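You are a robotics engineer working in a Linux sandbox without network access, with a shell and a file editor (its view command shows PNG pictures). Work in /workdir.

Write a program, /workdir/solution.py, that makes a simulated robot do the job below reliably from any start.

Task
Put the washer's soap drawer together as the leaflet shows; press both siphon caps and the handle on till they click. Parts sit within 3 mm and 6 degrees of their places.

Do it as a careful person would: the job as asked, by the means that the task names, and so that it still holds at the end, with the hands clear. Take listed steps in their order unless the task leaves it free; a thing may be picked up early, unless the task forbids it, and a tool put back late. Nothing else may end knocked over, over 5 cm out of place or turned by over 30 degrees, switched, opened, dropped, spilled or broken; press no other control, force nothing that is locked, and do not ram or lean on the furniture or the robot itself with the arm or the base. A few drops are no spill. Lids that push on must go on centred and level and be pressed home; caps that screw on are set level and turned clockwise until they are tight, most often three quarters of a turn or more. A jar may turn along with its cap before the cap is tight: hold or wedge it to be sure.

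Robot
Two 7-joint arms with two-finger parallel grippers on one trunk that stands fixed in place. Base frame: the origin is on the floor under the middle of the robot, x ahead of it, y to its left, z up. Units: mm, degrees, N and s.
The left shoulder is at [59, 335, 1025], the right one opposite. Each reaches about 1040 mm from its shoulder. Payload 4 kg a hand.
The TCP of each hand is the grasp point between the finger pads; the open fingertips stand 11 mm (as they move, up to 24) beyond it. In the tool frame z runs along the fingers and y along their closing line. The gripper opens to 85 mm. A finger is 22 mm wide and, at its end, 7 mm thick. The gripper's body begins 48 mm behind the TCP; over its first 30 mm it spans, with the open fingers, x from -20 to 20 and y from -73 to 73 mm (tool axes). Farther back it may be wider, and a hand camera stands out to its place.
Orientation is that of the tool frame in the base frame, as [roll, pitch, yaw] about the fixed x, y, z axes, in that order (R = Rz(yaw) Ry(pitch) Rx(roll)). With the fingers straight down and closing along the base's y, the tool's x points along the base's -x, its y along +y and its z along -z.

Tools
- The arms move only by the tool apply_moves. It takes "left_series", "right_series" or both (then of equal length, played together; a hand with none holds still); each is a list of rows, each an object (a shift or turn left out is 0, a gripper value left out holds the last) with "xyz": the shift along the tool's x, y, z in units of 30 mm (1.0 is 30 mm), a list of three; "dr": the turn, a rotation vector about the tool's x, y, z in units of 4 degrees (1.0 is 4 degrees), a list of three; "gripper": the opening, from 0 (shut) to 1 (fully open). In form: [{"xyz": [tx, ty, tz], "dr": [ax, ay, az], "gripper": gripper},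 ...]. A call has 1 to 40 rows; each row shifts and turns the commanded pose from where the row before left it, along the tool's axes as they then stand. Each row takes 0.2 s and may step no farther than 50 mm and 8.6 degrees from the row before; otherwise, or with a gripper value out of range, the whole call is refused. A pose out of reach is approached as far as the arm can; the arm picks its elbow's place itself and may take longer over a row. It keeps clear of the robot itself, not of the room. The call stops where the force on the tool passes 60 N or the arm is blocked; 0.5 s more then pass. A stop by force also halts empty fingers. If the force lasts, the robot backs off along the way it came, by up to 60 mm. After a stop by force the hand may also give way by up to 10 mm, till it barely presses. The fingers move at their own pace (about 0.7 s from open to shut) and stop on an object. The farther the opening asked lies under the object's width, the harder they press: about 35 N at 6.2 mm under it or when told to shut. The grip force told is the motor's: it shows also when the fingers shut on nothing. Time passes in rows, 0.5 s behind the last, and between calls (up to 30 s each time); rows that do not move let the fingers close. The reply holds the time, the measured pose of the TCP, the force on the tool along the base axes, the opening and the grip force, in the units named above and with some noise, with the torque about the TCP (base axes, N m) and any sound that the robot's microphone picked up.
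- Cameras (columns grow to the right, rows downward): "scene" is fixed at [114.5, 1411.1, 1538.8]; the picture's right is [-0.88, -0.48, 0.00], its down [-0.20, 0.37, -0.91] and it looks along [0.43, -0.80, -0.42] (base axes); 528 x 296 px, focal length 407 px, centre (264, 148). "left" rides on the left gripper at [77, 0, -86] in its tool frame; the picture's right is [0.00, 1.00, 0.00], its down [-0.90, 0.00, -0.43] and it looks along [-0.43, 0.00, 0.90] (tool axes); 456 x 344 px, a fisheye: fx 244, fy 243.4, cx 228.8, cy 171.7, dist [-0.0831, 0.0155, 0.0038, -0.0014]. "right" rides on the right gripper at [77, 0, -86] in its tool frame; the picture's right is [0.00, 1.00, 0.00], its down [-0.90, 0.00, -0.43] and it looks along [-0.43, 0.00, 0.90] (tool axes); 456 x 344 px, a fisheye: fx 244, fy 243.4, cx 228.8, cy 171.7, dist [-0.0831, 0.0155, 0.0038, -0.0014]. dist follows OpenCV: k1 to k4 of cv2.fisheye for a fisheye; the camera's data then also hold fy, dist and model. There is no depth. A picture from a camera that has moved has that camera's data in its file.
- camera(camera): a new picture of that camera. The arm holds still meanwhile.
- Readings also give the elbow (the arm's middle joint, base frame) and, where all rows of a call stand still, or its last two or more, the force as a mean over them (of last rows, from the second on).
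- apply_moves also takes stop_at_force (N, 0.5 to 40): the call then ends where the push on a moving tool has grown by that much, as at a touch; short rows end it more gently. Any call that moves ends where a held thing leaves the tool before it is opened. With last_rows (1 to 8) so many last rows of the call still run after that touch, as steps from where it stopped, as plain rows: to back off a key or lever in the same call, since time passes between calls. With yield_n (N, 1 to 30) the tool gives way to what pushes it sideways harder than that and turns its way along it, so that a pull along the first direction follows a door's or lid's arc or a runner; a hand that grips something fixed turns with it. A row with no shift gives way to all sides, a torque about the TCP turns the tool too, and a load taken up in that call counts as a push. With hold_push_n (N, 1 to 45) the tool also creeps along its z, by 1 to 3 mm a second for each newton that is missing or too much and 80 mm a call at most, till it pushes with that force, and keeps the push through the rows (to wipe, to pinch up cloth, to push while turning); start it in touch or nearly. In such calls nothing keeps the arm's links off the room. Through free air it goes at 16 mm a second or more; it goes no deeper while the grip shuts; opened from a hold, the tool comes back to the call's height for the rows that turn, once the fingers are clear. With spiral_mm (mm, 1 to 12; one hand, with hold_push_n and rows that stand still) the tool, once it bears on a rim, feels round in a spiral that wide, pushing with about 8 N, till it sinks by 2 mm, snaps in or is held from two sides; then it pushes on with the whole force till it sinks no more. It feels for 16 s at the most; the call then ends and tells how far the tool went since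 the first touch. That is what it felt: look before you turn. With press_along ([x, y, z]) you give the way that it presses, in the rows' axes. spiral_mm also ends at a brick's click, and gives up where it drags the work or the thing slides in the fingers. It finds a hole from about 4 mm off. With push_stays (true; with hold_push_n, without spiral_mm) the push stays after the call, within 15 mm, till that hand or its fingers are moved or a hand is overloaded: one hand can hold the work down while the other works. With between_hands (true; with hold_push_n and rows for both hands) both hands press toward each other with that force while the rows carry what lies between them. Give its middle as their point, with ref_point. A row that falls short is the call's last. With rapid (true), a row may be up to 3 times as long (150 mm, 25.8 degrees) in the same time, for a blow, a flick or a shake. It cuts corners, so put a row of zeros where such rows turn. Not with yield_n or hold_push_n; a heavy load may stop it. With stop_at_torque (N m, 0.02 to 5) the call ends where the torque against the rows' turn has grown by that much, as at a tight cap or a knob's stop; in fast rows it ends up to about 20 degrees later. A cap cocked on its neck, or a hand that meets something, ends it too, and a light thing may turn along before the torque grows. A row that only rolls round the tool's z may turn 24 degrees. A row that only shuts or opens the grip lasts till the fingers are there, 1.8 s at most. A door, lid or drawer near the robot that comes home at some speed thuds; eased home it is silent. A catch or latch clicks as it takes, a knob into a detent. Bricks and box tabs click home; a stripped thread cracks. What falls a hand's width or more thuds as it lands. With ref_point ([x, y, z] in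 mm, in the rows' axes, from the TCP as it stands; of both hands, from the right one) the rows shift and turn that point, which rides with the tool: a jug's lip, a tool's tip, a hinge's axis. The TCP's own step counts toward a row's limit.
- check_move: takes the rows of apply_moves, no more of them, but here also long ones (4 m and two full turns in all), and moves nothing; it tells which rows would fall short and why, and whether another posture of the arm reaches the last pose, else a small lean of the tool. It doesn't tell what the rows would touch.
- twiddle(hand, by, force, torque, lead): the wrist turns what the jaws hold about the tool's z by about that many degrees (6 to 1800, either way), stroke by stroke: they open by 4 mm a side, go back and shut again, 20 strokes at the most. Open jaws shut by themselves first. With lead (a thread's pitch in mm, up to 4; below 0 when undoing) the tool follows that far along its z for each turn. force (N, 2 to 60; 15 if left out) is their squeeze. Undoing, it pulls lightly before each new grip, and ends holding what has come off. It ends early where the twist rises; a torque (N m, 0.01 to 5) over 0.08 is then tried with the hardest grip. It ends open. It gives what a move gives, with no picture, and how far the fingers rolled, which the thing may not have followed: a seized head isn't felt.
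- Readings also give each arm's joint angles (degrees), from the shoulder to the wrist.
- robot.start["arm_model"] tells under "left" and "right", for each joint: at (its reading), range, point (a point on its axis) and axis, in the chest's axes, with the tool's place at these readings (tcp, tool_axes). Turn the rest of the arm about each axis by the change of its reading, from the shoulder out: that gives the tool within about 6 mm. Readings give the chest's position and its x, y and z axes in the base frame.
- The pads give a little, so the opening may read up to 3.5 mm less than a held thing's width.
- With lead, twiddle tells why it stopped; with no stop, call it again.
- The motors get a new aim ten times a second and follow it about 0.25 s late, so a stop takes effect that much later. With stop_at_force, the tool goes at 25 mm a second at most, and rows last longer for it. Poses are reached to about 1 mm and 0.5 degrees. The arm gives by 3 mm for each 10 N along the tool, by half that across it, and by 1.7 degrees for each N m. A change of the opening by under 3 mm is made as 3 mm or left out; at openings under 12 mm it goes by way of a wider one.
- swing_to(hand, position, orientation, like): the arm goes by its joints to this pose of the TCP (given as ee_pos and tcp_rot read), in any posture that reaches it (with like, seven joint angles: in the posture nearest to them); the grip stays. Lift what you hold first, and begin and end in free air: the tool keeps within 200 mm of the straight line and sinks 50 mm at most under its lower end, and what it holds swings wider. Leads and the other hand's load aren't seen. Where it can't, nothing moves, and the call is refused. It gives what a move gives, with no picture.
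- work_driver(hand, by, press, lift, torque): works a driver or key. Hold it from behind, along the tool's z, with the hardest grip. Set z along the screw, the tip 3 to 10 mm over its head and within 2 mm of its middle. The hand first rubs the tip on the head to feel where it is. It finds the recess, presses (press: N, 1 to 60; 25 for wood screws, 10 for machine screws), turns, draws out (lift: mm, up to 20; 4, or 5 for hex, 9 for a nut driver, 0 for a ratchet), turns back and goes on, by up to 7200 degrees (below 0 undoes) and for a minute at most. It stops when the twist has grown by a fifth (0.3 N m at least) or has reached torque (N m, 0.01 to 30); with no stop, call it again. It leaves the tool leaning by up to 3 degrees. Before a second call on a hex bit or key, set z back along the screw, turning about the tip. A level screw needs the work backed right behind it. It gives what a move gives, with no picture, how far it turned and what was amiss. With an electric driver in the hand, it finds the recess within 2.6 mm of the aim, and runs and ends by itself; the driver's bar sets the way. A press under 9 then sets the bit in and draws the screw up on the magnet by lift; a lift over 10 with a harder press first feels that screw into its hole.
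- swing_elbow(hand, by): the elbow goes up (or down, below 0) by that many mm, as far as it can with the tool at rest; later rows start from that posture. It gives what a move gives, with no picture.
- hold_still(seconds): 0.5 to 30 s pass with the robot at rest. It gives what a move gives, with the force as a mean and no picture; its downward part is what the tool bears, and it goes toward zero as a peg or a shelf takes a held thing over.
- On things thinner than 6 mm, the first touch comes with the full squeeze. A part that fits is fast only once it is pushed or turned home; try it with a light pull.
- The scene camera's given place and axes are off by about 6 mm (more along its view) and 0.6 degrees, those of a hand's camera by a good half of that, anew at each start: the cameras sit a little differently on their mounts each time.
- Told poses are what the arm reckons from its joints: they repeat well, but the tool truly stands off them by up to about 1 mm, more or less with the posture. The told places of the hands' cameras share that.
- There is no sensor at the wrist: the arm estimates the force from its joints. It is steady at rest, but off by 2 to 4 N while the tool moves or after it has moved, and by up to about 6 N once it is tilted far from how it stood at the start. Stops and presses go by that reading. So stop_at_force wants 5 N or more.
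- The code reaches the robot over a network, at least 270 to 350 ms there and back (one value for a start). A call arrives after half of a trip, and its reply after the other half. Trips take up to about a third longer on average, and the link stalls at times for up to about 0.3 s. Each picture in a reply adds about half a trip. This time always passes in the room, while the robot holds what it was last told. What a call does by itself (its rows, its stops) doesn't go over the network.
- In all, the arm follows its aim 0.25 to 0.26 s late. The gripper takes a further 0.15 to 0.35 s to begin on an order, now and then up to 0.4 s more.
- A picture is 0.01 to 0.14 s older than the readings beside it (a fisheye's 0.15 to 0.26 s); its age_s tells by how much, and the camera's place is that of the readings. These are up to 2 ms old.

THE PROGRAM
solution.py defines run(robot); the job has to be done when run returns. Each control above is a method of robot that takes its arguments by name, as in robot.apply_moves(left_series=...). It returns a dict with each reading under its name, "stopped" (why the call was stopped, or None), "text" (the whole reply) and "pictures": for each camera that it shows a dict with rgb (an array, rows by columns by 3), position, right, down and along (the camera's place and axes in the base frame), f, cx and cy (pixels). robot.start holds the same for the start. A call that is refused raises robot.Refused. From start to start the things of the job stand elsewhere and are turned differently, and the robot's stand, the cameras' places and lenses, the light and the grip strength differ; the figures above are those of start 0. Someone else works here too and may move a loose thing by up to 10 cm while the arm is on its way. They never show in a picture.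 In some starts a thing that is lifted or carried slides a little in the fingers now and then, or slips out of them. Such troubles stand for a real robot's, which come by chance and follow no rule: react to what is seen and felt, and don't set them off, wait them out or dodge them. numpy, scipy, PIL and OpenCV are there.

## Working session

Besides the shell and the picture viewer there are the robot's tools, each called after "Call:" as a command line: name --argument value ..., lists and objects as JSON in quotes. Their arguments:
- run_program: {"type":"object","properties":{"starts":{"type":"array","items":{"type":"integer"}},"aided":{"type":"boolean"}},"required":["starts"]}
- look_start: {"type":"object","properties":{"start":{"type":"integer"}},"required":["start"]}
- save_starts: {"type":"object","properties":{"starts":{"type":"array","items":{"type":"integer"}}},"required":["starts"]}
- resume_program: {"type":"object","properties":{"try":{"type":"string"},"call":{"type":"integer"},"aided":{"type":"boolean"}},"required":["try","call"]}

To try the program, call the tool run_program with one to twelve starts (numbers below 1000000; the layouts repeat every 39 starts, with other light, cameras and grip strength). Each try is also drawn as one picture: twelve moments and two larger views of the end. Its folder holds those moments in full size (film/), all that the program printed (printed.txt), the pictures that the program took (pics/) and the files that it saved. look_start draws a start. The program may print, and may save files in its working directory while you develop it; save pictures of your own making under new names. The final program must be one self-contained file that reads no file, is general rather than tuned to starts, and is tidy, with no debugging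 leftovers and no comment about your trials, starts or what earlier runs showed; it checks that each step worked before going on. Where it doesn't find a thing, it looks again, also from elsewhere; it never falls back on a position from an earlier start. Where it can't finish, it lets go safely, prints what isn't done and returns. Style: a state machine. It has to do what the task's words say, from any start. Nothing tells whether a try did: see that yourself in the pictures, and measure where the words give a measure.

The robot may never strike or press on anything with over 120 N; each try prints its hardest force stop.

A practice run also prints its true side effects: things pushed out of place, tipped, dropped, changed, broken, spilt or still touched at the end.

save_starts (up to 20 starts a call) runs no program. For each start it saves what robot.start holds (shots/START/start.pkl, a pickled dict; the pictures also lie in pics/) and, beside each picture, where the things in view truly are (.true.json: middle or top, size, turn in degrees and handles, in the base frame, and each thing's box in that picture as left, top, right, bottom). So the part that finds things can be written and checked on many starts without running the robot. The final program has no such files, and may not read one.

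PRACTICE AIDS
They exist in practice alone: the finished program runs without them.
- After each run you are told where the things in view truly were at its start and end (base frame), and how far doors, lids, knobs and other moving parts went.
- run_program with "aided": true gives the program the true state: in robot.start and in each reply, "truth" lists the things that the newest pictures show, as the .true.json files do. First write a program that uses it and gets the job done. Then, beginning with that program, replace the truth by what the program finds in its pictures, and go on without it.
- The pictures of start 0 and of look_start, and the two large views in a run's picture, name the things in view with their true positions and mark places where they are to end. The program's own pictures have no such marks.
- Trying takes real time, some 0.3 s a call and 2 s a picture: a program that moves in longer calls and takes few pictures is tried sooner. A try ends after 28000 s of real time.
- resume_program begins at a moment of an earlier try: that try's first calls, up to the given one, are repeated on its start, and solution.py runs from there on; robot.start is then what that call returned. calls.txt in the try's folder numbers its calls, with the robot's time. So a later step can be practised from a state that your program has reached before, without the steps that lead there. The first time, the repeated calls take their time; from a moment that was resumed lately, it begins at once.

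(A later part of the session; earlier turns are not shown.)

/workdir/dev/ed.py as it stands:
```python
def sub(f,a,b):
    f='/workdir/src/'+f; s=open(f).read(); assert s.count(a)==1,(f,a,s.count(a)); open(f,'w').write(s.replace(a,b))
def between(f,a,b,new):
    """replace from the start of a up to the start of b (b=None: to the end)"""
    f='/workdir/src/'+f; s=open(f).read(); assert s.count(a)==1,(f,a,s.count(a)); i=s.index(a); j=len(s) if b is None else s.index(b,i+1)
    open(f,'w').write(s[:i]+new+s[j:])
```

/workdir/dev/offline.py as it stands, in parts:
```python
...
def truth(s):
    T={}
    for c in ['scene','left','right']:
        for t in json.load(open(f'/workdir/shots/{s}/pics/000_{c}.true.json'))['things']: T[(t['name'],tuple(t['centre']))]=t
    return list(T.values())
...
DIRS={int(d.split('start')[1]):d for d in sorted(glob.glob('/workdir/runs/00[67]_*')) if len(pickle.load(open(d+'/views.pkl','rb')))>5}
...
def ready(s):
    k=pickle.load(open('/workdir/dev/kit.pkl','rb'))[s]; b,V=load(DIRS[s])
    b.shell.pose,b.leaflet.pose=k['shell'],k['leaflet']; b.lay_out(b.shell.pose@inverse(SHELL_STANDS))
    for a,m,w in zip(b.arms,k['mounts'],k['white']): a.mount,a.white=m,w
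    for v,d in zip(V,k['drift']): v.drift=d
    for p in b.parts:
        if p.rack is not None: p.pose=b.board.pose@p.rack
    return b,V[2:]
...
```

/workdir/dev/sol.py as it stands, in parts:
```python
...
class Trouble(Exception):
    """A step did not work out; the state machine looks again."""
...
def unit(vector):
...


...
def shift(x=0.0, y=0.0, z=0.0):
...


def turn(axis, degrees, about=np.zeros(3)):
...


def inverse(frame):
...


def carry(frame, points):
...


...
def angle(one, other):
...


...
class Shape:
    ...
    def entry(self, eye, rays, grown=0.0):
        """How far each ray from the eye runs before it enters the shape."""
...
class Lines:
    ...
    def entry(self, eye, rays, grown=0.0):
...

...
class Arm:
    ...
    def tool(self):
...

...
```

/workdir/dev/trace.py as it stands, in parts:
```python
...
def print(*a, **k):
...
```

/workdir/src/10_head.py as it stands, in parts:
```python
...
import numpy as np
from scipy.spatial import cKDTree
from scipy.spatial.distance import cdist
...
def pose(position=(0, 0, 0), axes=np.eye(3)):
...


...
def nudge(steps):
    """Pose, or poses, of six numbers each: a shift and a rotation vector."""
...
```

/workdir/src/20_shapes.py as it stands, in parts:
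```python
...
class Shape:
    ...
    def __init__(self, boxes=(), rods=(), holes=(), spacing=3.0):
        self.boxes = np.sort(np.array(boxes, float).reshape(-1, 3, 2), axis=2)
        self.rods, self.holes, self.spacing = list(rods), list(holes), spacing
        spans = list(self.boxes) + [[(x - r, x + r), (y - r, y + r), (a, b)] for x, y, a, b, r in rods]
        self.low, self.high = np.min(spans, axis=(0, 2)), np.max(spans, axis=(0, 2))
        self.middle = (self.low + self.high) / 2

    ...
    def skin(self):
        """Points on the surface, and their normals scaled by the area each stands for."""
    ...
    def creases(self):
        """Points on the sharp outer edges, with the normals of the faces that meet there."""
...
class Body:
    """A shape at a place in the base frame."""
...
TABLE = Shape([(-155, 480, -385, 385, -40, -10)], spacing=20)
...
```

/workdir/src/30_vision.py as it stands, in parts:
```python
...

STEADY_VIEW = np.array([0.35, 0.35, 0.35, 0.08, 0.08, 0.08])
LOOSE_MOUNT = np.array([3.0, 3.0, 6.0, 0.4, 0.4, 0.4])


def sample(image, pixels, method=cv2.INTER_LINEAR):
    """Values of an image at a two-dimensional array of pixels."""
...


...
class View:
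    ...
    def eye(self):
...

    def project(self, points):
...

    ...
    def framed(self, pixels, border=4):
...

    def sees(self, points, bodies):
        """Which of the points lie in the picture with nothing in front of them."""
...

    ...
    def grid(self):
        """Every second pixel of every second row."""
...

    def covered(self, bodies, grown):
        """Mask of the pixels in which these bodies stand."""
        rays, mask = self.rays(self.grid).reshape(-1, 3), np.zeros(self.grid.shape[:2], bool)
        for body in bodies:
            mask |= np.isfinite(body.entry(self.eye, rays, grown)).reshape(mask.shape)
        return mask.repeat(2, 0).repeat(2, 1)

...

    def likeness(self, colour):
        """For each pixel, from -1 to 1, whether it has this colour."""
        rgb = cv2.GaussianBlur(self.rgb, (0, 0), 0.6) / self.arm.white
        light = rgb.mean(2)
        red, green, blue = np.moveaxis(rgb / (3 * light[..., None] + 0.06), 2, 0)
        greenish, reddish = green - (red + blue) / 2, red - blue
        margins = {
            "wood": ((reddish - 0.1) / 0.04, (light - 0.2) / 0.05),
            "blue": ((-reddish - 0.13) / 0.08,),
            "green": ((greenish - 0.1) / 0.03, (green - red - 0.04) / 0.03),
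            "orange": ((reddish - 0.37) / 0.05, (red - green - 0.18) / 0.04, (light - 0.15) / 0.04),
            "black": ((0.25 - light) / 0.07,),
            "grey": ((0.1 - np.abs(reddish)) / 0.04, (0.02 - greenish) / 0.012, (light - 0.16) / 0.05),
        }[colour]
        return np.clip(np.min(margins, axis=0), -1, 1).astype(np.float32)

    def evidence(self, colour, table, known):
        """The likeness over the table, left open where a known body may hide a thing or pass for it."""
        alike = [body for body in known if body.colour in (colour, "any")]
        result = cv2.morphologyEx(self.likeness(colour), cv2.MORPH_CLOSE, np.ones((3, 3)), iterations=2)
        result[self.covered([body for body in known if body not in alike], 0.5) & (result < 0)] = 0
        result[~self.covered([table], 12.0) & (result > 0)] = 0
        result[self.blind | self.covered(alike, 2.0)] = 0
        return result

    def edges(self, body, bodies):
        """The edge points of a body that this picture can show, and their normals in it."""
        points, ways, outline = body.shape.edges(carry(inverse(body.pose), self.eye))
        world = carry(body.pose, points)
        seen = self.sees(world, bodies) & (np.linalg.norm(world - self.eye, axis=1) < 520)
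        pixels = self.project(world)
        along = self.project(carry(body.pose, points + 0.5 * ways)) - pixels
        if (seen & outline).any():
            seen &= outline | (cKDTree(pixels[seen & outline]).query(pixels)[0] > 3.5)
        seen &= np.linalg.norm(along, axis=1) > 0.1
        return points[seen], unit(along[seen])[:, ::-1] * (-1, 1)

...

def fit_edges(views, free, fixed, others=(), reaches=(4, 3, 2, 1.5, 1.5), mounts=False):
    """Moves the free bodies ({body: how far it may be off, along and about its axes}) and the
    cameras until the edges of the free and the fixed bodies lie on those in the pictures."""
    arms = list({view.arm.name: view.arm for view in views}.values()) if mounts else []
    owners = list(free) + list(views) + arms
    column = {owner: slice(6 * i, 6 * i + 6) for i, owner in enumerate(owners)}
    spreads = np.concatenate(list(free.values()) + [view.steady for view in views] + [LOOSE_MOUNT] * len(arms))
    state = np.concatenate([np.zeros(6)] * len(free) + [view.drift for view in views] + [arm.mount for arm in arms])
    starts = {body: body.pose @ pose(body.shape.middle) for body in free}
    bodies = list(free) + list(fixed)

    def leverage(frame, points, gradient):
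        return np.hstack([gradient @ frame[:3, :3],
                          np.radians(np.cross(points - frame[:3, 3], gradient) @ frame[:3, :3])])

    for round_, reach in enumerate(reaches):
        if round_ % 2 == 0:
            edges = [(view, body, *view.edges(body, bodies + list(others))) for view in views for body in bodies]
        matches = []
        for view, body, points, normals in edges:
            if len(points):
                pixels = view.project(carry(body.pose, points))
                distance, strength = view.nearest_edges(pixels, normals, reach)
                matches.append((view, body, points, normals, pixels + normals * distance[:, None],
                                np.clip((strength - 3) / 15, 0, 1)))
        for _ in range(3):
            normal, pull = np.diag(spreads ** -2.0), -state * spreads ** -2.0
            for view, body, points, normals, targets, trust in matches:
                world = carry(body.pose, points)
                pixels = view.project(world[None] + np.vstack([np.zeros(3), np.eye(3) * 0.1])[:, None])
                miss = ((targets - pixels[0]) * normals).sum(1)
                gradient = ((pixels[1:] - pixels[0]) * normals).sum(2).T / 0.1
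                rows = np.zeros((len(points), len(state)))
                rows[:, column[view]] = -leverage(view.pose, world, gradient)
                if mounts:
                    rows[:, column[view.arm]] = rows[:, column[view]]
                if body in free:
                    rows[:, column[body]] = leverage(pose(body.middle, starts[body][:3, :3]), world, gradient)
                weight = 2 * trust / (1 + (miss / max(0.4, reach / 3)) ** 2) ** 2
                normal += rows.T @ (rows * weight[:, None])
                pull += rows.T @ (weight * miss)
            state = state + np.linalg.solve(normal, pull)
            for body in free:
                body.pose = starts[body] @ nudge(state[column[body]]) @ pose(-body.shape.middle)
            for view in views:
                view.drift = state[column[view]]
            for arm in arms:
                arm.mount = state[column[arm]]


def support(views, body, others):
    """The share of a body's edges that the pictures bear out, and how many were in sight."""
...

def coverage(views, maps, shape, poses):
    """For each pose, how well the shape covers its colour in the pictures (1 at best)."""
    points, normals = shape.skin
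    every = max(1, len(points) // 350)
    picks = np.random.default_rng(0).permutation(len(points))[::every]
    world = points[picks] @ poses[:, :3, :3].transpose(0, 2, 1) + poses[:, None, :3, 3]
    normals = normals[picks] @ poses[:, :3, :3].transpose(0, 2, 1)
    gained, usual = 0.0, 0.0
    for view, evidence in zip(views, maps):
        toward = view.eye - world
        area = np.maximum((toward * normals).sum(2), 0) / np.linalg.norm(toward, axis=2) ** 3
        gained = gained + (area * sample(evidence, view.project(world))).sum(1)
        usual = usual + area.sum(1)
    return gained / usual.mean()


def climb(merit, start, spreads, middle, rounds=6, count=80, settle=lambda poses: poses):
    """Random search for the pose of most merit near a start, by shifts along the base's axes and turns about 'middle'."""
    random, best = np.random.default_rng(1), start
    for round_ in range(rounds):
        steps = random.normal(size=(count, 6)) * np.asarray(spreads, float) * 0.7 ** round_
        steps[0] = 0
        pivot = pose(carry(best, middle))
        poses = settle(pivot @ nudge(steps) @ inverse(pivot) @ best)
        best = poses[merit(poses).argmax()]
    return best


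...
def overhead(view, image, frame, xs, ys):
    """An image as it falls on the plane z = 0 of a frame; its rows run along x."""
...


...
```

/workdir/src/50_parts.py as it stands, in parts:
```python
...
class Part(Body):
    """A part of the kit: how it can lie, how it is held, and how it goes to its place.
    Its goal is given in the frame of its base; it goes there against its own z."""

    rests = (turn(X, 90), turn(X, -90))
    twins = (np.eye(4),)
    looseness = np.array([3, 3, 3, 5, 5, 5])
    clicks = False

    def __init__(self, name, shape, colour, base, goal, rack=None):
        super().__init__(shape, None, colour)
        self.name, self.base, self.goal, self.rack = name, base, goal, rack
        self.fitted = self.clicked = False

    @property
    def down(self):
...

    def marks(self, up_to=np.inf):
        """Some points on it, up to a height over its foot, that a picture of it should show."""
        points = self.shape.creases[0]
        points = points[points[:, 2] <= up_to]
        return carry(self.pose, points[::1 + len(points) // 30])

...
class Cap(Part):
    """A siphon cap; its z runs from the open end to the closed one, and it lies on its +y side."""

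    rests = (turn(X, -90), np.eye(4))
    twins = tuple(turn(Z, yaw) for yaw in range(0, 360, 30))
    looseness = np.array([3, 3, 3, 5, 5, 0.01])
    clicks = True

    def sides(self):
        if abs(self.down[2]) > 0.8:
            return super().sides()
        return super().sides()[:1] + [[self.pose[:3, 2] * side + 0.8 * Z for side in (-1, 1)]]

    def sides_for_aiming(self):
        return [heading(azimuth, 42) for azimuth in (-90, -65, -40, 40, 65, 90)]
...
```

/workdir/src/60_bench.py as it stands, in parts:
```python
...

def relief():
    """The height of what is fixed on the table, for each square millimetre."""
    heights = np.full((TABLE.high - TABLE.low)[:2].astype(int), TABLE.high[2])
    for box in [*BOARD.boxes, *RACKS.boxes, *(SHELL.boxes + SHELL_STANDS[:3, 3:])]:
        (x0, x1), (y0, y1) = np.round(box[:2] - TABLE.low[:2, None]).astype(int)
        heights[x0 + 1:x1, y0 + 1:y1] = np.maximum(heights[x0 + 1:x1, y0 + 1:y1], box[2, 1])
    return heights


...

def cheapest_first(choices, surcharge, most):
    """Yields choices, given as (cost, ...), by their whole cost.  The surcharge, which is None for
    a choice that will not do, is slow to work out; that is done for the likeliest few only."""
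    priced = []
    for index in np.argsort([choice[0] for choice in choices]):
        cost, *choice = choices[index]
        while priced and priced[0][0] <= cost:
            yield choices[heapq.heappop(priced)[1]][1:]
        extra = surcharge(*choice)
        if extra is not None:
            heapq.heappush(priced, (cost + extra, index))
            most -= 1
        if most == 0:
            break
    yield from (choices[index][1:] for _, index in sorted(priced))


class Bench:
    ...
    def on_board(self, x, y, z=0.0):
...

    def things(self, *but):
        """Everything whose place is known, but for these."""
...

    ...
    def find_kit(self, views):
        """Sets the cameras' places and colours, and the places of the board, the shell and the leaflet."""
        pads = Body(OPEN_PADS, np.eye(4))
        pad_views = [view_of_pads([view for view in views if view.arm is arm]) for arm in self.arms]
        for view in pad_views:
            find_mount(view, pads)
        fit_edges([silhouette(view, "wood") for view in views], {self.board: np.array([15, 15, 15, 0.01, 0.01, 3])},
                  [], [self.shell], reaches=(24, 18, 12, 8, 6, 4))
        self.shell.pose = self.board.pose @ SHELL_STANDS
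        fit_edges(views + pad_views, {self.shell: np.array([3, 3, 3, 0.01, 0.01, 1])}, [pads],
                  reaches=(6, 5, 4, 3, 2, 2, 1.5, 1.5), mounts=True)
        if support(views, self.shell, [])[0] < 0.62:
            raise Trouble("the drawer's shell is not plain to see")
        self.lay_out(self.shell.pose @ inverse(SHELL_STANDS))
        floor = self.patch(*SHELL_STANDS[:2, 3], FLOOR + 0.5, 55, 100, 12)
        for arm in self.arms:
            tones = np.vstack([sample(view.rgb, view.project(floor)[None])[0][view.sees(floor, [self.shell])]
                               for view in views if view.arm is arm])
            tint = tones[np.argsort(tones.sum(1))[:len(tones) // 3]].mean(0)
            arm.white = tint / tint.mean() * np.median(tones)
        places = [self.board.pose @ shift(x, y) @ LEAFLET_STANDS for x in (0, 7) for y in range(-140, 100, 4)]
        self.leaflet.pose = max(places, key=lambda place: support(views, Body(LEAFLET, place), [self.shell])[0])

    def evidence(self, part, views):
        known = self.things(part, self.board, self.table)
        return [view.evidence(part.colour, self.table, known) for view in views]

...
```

```bash
cd /workdir/dev; cp -r ../src ../src_v1; python3 - <<'E'
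from ed import *
sub('10_head.py','from scipy.spatial import cKDTree','from scipy.linalg import block_diag\nfrom scipy.spatial import cKDTree')
# ---- vision
sub('30_vision.py','''STEADY_VIEW = np.array([0.35, 0.35, 0.35, 0.08, 0.08, 0.08])
LOOSE_MOUNT = np.array([3.0, 3.0, 6.0, 0.4, 0.4, 0.4])
''','''def play(shifts, turns, axes=np.eye(3)):
    """How far a pose may be off, along and about three axes."""
    return block_diag(axes * shifts, axes * turns)


STEADY_VIEW, LOOSE_MOUNT = play(0.35, 0.08), play((3, 3, 6), 0.4)
Evidence = namedtuple("Evidence", "view likeness depth")
''')
between('30_vision.py','    def covered(self, bodies, grown):','    def likeness','''    def depth(self, bodies, grown):
        """For each pixel, how far off the nearest of these bodies is."""
        rays, nearest = self.rays(self.grid).reshape(-1, 3), np.full(self.grid.shape[:2], FAR_OFF, np.float32)
        for body in bodies:
            np.minimum(nearest, body.entry(self.eye, rays, grown).reshape(nearest.shape), out=nearest)
        return nearest.repeat(2, 0).repeat(2, 1)

    def covered(self, bodies, grown):
        return self.depth(bodies, grown) < FAR_OFF

    @cached_property
    def blind(self):
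        return self.covered(self.hands, 1.0) | ~self.framed(self.grid, 0).repeat(2, 0).repeat(2, 1)

''')
sub('30_vision.py','Evidence = namedtuple(','FAR_OFF = 1e4\nEvidence = namedtuple(')
between('30_vision.py','    def evidence(self, colour, table, known):','    def edges(self, body, bodies):','''    def evidence(self, colour, table, known):
        """The likeness over the table, left open where a known body could pass for a thing of that colour."""
        result = cv2.morphologyEx(self.likeness(colour), cv2.MORPH_CLOSE, np.ones((3, 3)), iterations=2)
        result[~self.covered([table] + known, 12.0) & (result > 0)] = 0
        result[self.blind | self.covered([body for body in known if body.colour in (colour, "any")], 2.0) & (result > 0)] = 0
        return Evidence(self, result, self.depth(known, 0.5))

''')
between('30_vision.py','def fit_edges(','    def leverage','''def fit_edges(views, free, fixed, others=(), reaches=(4, 3, 2, 1.5, 1.5), mounts=False):
    """Moves the free bodies ({body: its play}) and the cameras until the edges of the free and
    the fixed bodies lie on those in the pictures."""
    arms = list({view.arm.name: view.arm for view in views}.values()) if mounts else []
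    owners = list(free) + list(views) + arms
    column = {owner: slice(6 * i, 6 * i + 6) for i, owner in enumerate(owners)}
    plays = block_diag(*free.values(), *[view.steady for view in views], *[LOOSE_MOUNT] * len(arms))
    stiffness = np.linalg.inv(plays @ plays.T)
    state = np.concatenate([np.zeros(6)] * len(free) + [view.drift for view in views] + [arm.mount for arm in arms])
    starts = {body: (pose(body.middle), pose(-body.middle) @ body.pose) for body in free}
    bodies = list(free) + list(fixed)

''')
sub('30_vision.py','normal, pull = np.diag(spreads ** -2.0), -state * spreads ** -2.0','normal, pull = stiffness.copy(), -stiffness @ state')
sub('30_vision.py','leverage(pose(body.middle, starts[body][:3, :3]), world, gradient)','leverage(pose(body.middle), world, gradient)')
sub('30_vision.py','''            for body in free:
                body.pose = starts[body] @ nudge(state[column[body]]) @ pose(-body.shape.middle)
''','''            for body, (pivot, start) in starts.items():
                body.pose = pivot @ nudge(state[column[body]]) @ start
''')
between('30_vision.py','def coverage(','def climb','''def coverage(evidence, shape, poses):
    """For each pose of a shape: how much of it is seen in its colour, and how much in another (1 is all of it)."""
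    points, normals = shape.skin
    every = max(1, len(points) // 300)
    picks = np.random.default_rng(0).permutation(len(points))[::every]
    world = points[picks] @ poses[:, :3, :3].transpose(0, 2, 1) + poses[:, None, :3, 3]
    normals = normals[picks] @ poses[:, :3, :3].transpose(0, 2, 1)
    right, wrong, usual = 0.0, 0.0, 0.0
    for view, likeness, depth in evidence:
        toward, pixels = view.eye - world, view.project(world)
        distance = np.linalg.norm(toward, axis=2)
        area = np.maximum((toward * normals).sum(2), 0) / distance ** 3
        seen = area * sample(likeness, pixels) * (distance < sample(depth, pixels, cv2.INTER_NEAREST) + 3)
        right, wrong = right + np.maximum(seen, 0).sum(1), wrong - np.minimum(seen, 0).sum(1)
        usual = usual + area.sum(1).mean()
    return right / usual, wrong / usual


''')
E
cat t_find.py t_plan.py t_cache.py
```

```text
from offline import *
sel=[int(a) for a in sys.argv[1:]]
for s,d in sorted(DIRS.items()):
    if sel and s not in sel: continue
    b,V=ready(s); TT=truth(s)
    print('start',s)
    for p in sorted(b.parts,key=lambda p:(p.rack is None or p.name=='handle',-len(p.shape.hull))):
        t0=time.time(); ok=b.spot(p,V)
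        c=[t for t in TT if p.name in t['name']]
        if ok:
            e=min([p.middle-t['centre'] for t in c],key=np.linalg.norm) if c else np.zeros(3)
        if not ok or len(b.merits)>1 or np.abs(e).max()>4.9: print('   ',p.name,e.round(1) if ok else 'NOT FOUND',p.down.round(2) if ok else '',b.merits,round(time.time()-t0,1))
    if sel: draw(V,[p for p in b.parts if p.pose is not None]+[b.leaflet,b.racks],f'../tmp/f{s}.png',4,1,others=[b.shell])
from offline import *
for s in [int(a) for a in sys.argv[1:]]:
    b,V=ready(s)
    for p in sorted(b.parts,key=lambda p:(p.rack is None or p.name=='handle',-len(p.shape.hull))): b.spot(p,V)
    print('start',s)
    for p in b.parts:
        if p.pose is None: print('  ',p.name,'not found'); continue
        if isinstance(p,Cap): print('   bore',[round(float(p.bore(v,b.things(p))),1) for v in V]); p.orient(V,b.things(p))
        for k in range(3):
            t0=time.time(); pl=plan_for(b,p)
            if pl is None: print('  ',p.name,'NO PLAN',round(time.time()-t0,1)); break
            t=p.pose@pl.grip.hold; u=pl.place@pl.grip.hold
            print('  ',p.name,pl.arm.name,pl.final,pl.grip.width,np.round([angle(t[:3,2],-Z),angle(u[:3,2],-Z)]),pl.arm.slack([t,u]).round(),np.round([finger_room(b,p,p.pose,pl.grip,pl.gap),finger_room(b,p,pl.place,pl.grip,0)],1),carry(inverse(b.board.pose),pl.place[:3,3]).round(),round(time.time()-t0,1))
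            p.pose=pl.place
            if pl.final or p.topples(): break
        p.pose=p.place
from offline import *
out={}
for s,d in sorted(DIRS.items()):
    b,V=load(d); b.lay_out(find_board(V[:2])); b.shell.pose=b.board.pose@SHELL_STANDS; b.find_kit(V)
    out[s]=dict(shell=b.shell.pose,leaflet=b.leaflet.pose,mounts=[a.mount for a in b.arms],white=[a.white for a in b.arms],drift=[v.drift for v in V])
pickle.dump(out,open('kit.pkl','wb'))
```

```bash
cd /workdir/dev; python3 - <<'E'
from ed import *
sub('30_vision.py','result[~self.covered([table] + known, 12.0) & (result > 0)] = 0\n        result[self.blind | self.covered([body for body in known if body.colour in (colour, "any")], 2.0) & (result > 0)] = 0',
 '''alike = self.covered([body for body in known if body.colour in (colour, "any")], 2.0)
        result[self.blind | (result > 0) & (alike | ~self.covered([table], 14.0))] = 0''')
between('60_bench.py','def relief():','def cheapest_first','''class Ground:
    """The height of all that stands on the table, for each square millimetre: what a loose part rests on."""

    def __init__(self, board, bodies):
        self.frame = board @ pose(TABLE.low * (1, 1, 0))
        heights = np.full((TABLE.high - TABLE.low)[:2].astype(int), TABLE.high[2], np.float32)
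        for body in bodies:
            local, eye = Body(body.shape, inverse(self.frame) @ body.pose), 1e6 * Z
            flat = np.clip(carry(local.pose, body.shape.hull)[:, :2], 0, np.array(heights.shape) - 1).astype(int)
            window = tuple(slice(low, high + 1) for low, high in zip(flat.min(0), flat.max(0)))
            rays = unit(np.moveaxis(np.mgrid[window + (slice(1),)], 0, -1).reshape(-1, 3) - eye)
            tops = eye[2] + local.entry(eye, rays) * rays[:, 2]
            heights[window] = np.maximum(heights[window], tops.reshape(heights[window].shape))
        self.lean, self.fat = cv2.erode(heights, np.ones((4, 4))), cv2.dilate(heights, np.ones((7, 7)))

    def lifts(self, shape, poses):
        """How far each pose of a shape would have to rise to rest on it, at the least and at the most."""
        local, points = inverse(self.frame) @ poses, np.vstack([shape.creases[0][::3], shape.skin[0][::17]])
        points = points @ local[:, :3, :3].transpose(0, 2, 1) + local[:, None, :3, 3]
        x, y = np.clip(np.round(points[..., :2]).astype(int), 0, np.array(self.lean.shape) - 1).transpose(2, 0, 1)
        return [(heights[x, y] - points[..., 2]).max(1) for heights in (self.lean, self.fat)]

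    def misfit(self, shape, poses):
        """How far each pose is sunk into it (above 0) or floats over it (below 0)."""
        return np.clip(0, *self.lifts(shape, poses))

    def settle(self, shape, poses):
        poses = np.array(poses)
        poses[:, 2, 3] += self.lifts(shape, poses)[0]
        return poses


''')
sub('60_bench.py','''{self.board: np.array([15, 15, 15, 0.01, 0.01, 3])}''','''{self.board: play(15, (0.01, 0.01, 3))}''')
sub('60_bench.py','''{self.shell: np.array([3, 3, 3, 0.01, 0.01, 1])}''','''{self.shell: play(3, (0.01, 0.01, 1))}''')
between('60_bench.py','    def evidence(self, part, views):',None,'''    def ground(self, *but):
        return Ground(self.board.pose, self.things(self.table, *but))

    def follow_shell(self, views, free=()):
        """Measures the shell again, with the free bodies; the parts that are in it go along."""
        before, free = self.shell.pose, {self.shell: play((1, 1.5, 0.5), (0.05, 0.05, 0.3)), **dict(free)}
        fit_edges(views, free, [], self.things(*free), reaches=(5, 4, 3, 2, 1.5, 1.5))
        for part in self.parts:
            if part.fitted and part not in free:
                part.pose = self.shell.pose @ inverse(before) @ part.pose

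    def borne_out(self, part, views):
        """How well the edges in the pictures bear out a part's pose (1 at best)."""
        share, count = support(views, part, self.things(part))
        return share * min(count / 40, 1)

    def gauge(self, part, views, slack):
        """Measures a part and what it goes on in the same pictures; tells how well they bear the part out."""
        self.follow_shell(views, {part: slack, **({} if part.base is self.shell else {part.base: play(0.7, 0.5)})})
        return self.borne_out(part, views)

    def gauge_load(self, arm, views):
        """Measures how a part sits in the fingers, in which it may have slid and swung."""
        part, others, found = arm.load, self.things(arm.load), []
        slack = play((3, 0.7, 3), (1.5, 5, 1.5), arm.tool[:3, :3])
        for x, z, swing in sorted(itertools.product((0, -5, 5), (0, 5, -5, 10), (0, -8, 8, -16, 16)), key=np.linalg.norm):
            part.pose = arm.tool @ nudge((x, 0, z, 0, swing, 0)) @ inverse(arm.hold)
            fit_edges(views, {part: slack}, [], others, reaches=(5, 4, 3, 2, 1.5, 1.5))
            found.append((self.borne_out(part, views), part.pose))
            if found[-1][0] > 0.72:
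                break
        part.pose = max(found, key=lambda result: result[0])[1]
        if self.gauge(part, views, slack) < 0.5:
            raise Trouble(f"the {part.name} is not plain to see in the fingers")
        arm.hold = inverse(part.pose) @ arm.tool


class Search:
    """Looks for one part in some pictures."""

    def __init__(self, bench, part, views):
        self.bench, self.part, self.ground = bench, part, bench.ground(part)
        self.evidence = [view.evidence(part.colour, bench.table, bench.things(part)) for view in views]

    def watching(self, point):
        """The evidence of the pictures that were taken near a point and face it."""
        return [seen for seen in self.evidence if np.linalg.norm(seen.view.eye - point) < 450
                and seen.view.sees(point[None], [])[0]]

    def patches(self):
        """The middles of the biggest patches of the part's colour."""
        xs, ys = np.arange(TABLE.low[0], 300, 4.0), np.arange(TABLE.low[1], TABLE.high[1], 4.0)
        heights, size = (10, 35, 60), self.part.shape.size
        plans = np.array([cv2.GaussianBlur(sum(
            overhead(view, np.maximum(likeness, 0), self.bench.board.pose @ shift(z=height), xs, ys)
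            for view, likeness, _ in self.evidence), (0, 0), size / 28) * (1 - height / 200) for height in heights])
        for _ in range(4):
            level, row, column = np.unravel_index(plans.argmax(), plans.shape)
            if plans.max() > 0.08:
                yield self.bench.on_board(xs[row], ys[column], heights[level])
            plans[:, np.hypot(xs[:, None] - xs[row], ys - ys[column]) < size / 2] = 0

    def merit(self, evidence, poses):
        """How well poses cover the part's colour, and rest low on what is under them."""
        shape = self.part.shape
        right, wrong = coverage(evidence, shape, poses)
        height = (poses @ np.r_[shape.middle, 1])[:, 2] - self.bench.board.pose[2, 3]
        return right - wrong - 0.002 * height - 0.02 * np.minimum(np.abs(self.ground.misfit(shape, poses)), 15)

    def resting(self, spot, merit):
        """The best poses near a spot in which the part lies flat."""
        shape, settle = self.part.shape, partial(self.ground.settle, self.part.shape)
        for rest in self.part.rests:
            poses = settle([pose(spot) @ turn(Z, yaw) @ rest @ pose(-shape.middle) for yaw in range(0, 360, 15)])
            first = merit(poses).argmax()
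            for best in poses[[first, (first + 12) % 24]]:
                for spreads in ((shape.size / 9, shape.size / 9, 0, 0, 0, 14), (2, 2, 0, 5, 5, 3)):
                    best = climb(merit, best, spreads, shape.middle, settle=settle)
                yield best

    def leaning(self, spot, merit):
        """The best poses near a spot in which the part lies anyhow."""
        shape, random = self.part.shape, np.random.default_rng(2)
        steps = np.hstack([random.normal(size=(2000, 3)) * shape.size / 12,
                           Rotation.random(2000, random_state=2).as_rotvec(degrees=True)])
        poses = self.ground.settle(shape, pose(spot) @ nudge(steps) @ pose(-shape.middle))
        spreads = np.repeat([shape.size / 12, 14], 3)
        poses = np.array([climb(merit, start, spreads, shape.middle, 5) for start in poses[np.argsort(-merit(poses))[:8]]])
        best = poses[merit(poses).argmax()]
        for axis, degrees in [(X, 0), (X, 180), (Y, 90), (Y, 180), (Y, 270), (Z, 180)]:
            yield climb(merit, best @ turn(axis, degrees, shape.middle), spreads / 2, shape.middle, 9)

    def guesses(self, way):
        """The five likeliest rough poses of the part."""
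        found = []
        for spot in self.patches():
            merit = partial(self.merit, self.watching(spot))
            if self.watching(spot):
                found += [(merit(place[None])[0], place) for place in way(spot, merit)]
        return [place for value, place in sorted(found, key=lambda guess: -guess[0])[:5] if value > 0.03]

    def refine(self, start):
        """Fits the part from a rough pose, and tells how well the pictures bear that out (1 at best)."""
        part, others = self.part, self.bench.things(self.part)
        part.pose = start
        evidence = self.watching(part.middle)
        views = [seen.view for seen in evidence]
        if not views:
            return 0.0
        fit_edges(views, {part: play(3, 5)}, [], others, reaches=(5, 4, 3, 2))
        part.level()
        misfit = self.ground.misfit(part.shape, part.pose[None])[0]
        if abs(misfit) < 6:
            part.pose = shift(z=misfit) @ part.pose
        fit_edges(views, {part: play((2, 2, 0.25), (1, 1, 3))}, [], others, reaches=(3, 2, 1.5, 1.5))
        right, wrong = (share[0] for share in coverage(evidence, part.shape, part.pose[None]))
        agreement = (right - wrong + 0.01) / (right + wrong + 0.04)
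        return self.bench.borne_out(part, views) * np.clip(agreement / 0.5, 0, 1) * (1 if abs(misfit) < 6 else 0.75)

    def spot(self):
        """Looks for the part, first where it was; its pose is None if it is not in the pictures."""
        part, found = self.part, [(0.0, None)]
        if part.pose is not None:
            found.append((self.refine(part.pose), part.pose))
        for way in (self.resting, self.leaning):
            if max(merit for merit, _ in found) < 0.7:
                found += [(self.refine(start), part.pose) for start in self.guesses(way)]
        merit, place = max(found, key=lambda result: result[0])
        part.pose = place if merit > 0.48 else None
        return part.pose is not None


''')
sub('20_shapes.py','self.middle = (self.low + self.high) / 2','self.middle, self.size = (self.low + self.high) / 2, np.linalg.norm(self.high - self.low)')
sub('50_parts.py','''    def marks(self''','''    def level(self):
        """Takes out a tilt of a few degrees, since a part that nearly lies flat does lie flat."""
        down = unit(np.where(np.abs(self.down) < 0.09, 0, self.down))
        self.pose = self.pose @ turn(np.cross(down, self.down), angle(down, self.down), self.shape.middle)

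    def marks(self''')
sub('50_parts.py','    looseness = np.array([3, 3, 3, 5, 5, 5])\n','')
sub('50_parts.py','    looseness = np.array([3, 3, 3, 5, 5, 0.01])\n','')
E
cat > t_find.py <<'E'
from offline import *
sel=[int(a) for a in sys.argv[1:]]
M=[]; f=Search.refine
def g(s,*a): r=f(s,*a); M.append(round(float(r),2)); return r
Search.refine=g
for s,d in sorted(DIRS.items()):
    if sel and s not in sel: continue
    b,V=ready(s); TT=truth(s); out=[]
    for p in sorted(b.parts,key=lambda p:(p.rack is None or p.name=='handle',-len(p.shape.hull))):
        t0=time.time(); M.clear(); ok=Search(b,p,V).spot()
        c=[t for t in TT if p.name in t['name']]
        e=min([p.middle-t['centre'] for t in c],key=np.linalg.norm) if c and ok else np.zeros(3)
        out.append(f"{p.name.split()[-1][:3]} {e.round().astype(int).tolist() if ok else 'NONE'} {max(M+[0])}/{len(M)} {time.time()-t0:.0f}s")
    print(s,' | '.join(out),flush=True)
E
export OMP_NUM_THREADS=1 OPENBLAS_NUM_THREADS=1; (python3 t_find.py 0 1 2 6 10 > ../tmp/o1 2>&1 &  python3 t_find.py 12 13 17 22 25 28 > ../tmp/o2 2>&1; wait); cat ../tmp/o1 ../tmp/o2
```

```text
0 pan [0, 1, 0] 0.89/1 7s | div [-1, 0, 0] 0.82/1 3s | div [0, 1, 0] 0.87/1 3s | div [0, 2, -1] 0.94/1 3s | fla [1, -1, 0] 0.76/1 4s | sie [0, 0, 0] 0.82/1 3s | cov [0, 1, -1] 0.86/4 6s | han NONE 0.42/11 17s | cap [-1, 1, 0] 0.92/5 8s | cap [0, 1, 0] 0.89/5 7s
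1 pan [0, 0, 0] 0.91/1 6s | div [-1, 0, 0] 0.86/1 3s | div [-1, 1, -1] 0.91/1 3s | div [-1, 1, -1] 0.86/1 3s | fla [-1, -1, -1] 0.82/1 3s | sie [-1, 0, 0] 0.88/1 3s | cov [-1, 1, -1] 0.86/4 6s | han [-1, 0, 0] 0.64/11 19s | cap [-1, -1, -1] 0.92/5 9s | cap [-2, 0, -1] 0.83/5 7s
2 pan [0, 0, 1] 0.88/1 5s | div [0, 0, 0] 0.86/1 3s | div [0, 0, 0] 0.86/1 3s | div [0, 0, 0] 0.86/1 2s | fla [0, 0, 0] 0.91/1 2s | sie [0, 0, 1] 0.89/1 3s | cov [0, -1, 0] 0.89/4 5s | han [160, -754, 6] 0.52/11 15s | cap [-1, 1, 0] 0.95/5 8s | cap [0, 0, 0] 0.93/5 9s
6 pan [0, 0, 0] 0.78/1 5s | div [0, 1, 1] 0.82/1 3s | div [0, -1, -1] 0.79/1 3s | div [1, 0, 0] 0.85/1 3s | fla [0, -2, -1] 0.78/1 3s | sie [0, 0, 0] 0.76/1 4s | cov [0, 1, -1] 0.87/5 7s | han [1, 0, -1] 0.76/6 11s | cap [1, 0, 2] 0.78/5 7s | cap [1, 0, 1] 0.72/10 19s
10 pan [0, 0, 0] 0.88/1 6s | div [-1, 0, 0] 0.84/1 4s | div [0, 0, 0] 0.87/1 3s | div [-1, 1, 0] 0.91/1 3s | fla [0, 0, 0] 0.83/1 3s | sie [0, 0, 1] 0.81/1 4s | cov [-1, 1, -1] 0.9/4 8s | han [-1, 1, 0] 0.7/6 10s | cap [-1, 1, 1] 0.85/10 16s | cap [-11, -2, -7] 0.52/10 14s
12 pan [0, 1, 0] 0.89/1 7s | div [2, 0, 0] 0.71/1 4s | div [1, 0, 0] 0.88/1 3s | div [0, 1, 0] 0.92/1 3s | fla [0, 1, 0] 0.97/1 3s | sie [0, 0, 1] 0.93/1 3s | cov [-1, 1, 3] 0.55/9 18s | han [1, 0, 0] 0.75/6 13s | cap [1, 2, 0] 0.91/5 9s | cap [1, 1, 0] 0.89/5 9s
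13 pan [0, 1, 0] 0.9/1 6s | div [0, 0, 0] 0.88/1 3s | div [0, -1, 0] 0.91/1 3s | div [0, 1, -1] 0.93/1 2s | fla [0, 1, -1] 0.96/1 3s | sie [0, 0, 0] 0.84/1 4s | cov [0, 1, -1] 0.94/4 6s | han [1, -4, 7] 0.64/11 24s | cap [0, 0, 0] 0.89/5 7s | cap [0, 0, 0] 0.85/5 11s
17 pan [-1, 0, -1] 0.91/1 5s | div [-1, 0, 0] 0.87/1 3s | div [-1, 1, -1] 0.86/1 3s | div [0, 0, -1] 0.92/1 3s | fla [0, 0, -1] 0.88/1 3s | sie [-1, -1, 0] 0.9/1 4s | cov [-2, -1, -1] 0.89/5 5s | han [-1, 1, -1] 0.71/6 11s | cap [-1, -1, -1] 0.95/5 9s | cap [-1, -1, -1] 0.88/5 8s
22 pan [0, 0, 0] 0.88/1 5s | div [0, 0, 1] 0.81/11 24s | div [-1, 1, -1] 0.92/1 3s | div [0, 0, 0] 0.91/1 3s | fla [0, -1, 0] 0.88/1 3s | sie [0, 0, 0] 0.93/1 4s | cov [0, 0, -1] 0.82/5 9s | han [0, 0, 0] 0.7/6 13s | cap [0, -1, 0] 0.94/5 7s | cap [0, 0, 0] 0.92/5 8s
25 pan [0, 1, 0] 0.88/1 7s | div [0, 0, 0] 0.86/1 4s | div [0, 1, -1] 0.83/1 4s | div [0, 0, -1] 0.96/1 3s | fla [0, 0, -1] 0.9/1 3s | sie [0, 0, 0] 0.92/1 4s | cov [-1, 1, -1] 0.86/4 6s | han [1, 1, -1] 0.83/6 13s | cap [0, 0, -1] 0.95/5 9s | cap [0, 0, 1] 0.93/5 8s
28 pan [0, 0, 0] 0.88/1 7s | div [-1, -1, 0] 0.85/1 3s | div [-1, 0, -1] 0.86/1 3s | div [0, 0, -1] 0.87/1 3s | fla [0, -1, 0] 0.84/1 3s | sie [0, -1, 0] 0.9/1 4s | cov [0, -1, -1] 0.92/5 6s | han [-3, 22, -4] 0.67/11 30s | cap [0, 0, -1] 0.94/5 9s | cap [0, 0, 0] 0.86/5 8s
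```

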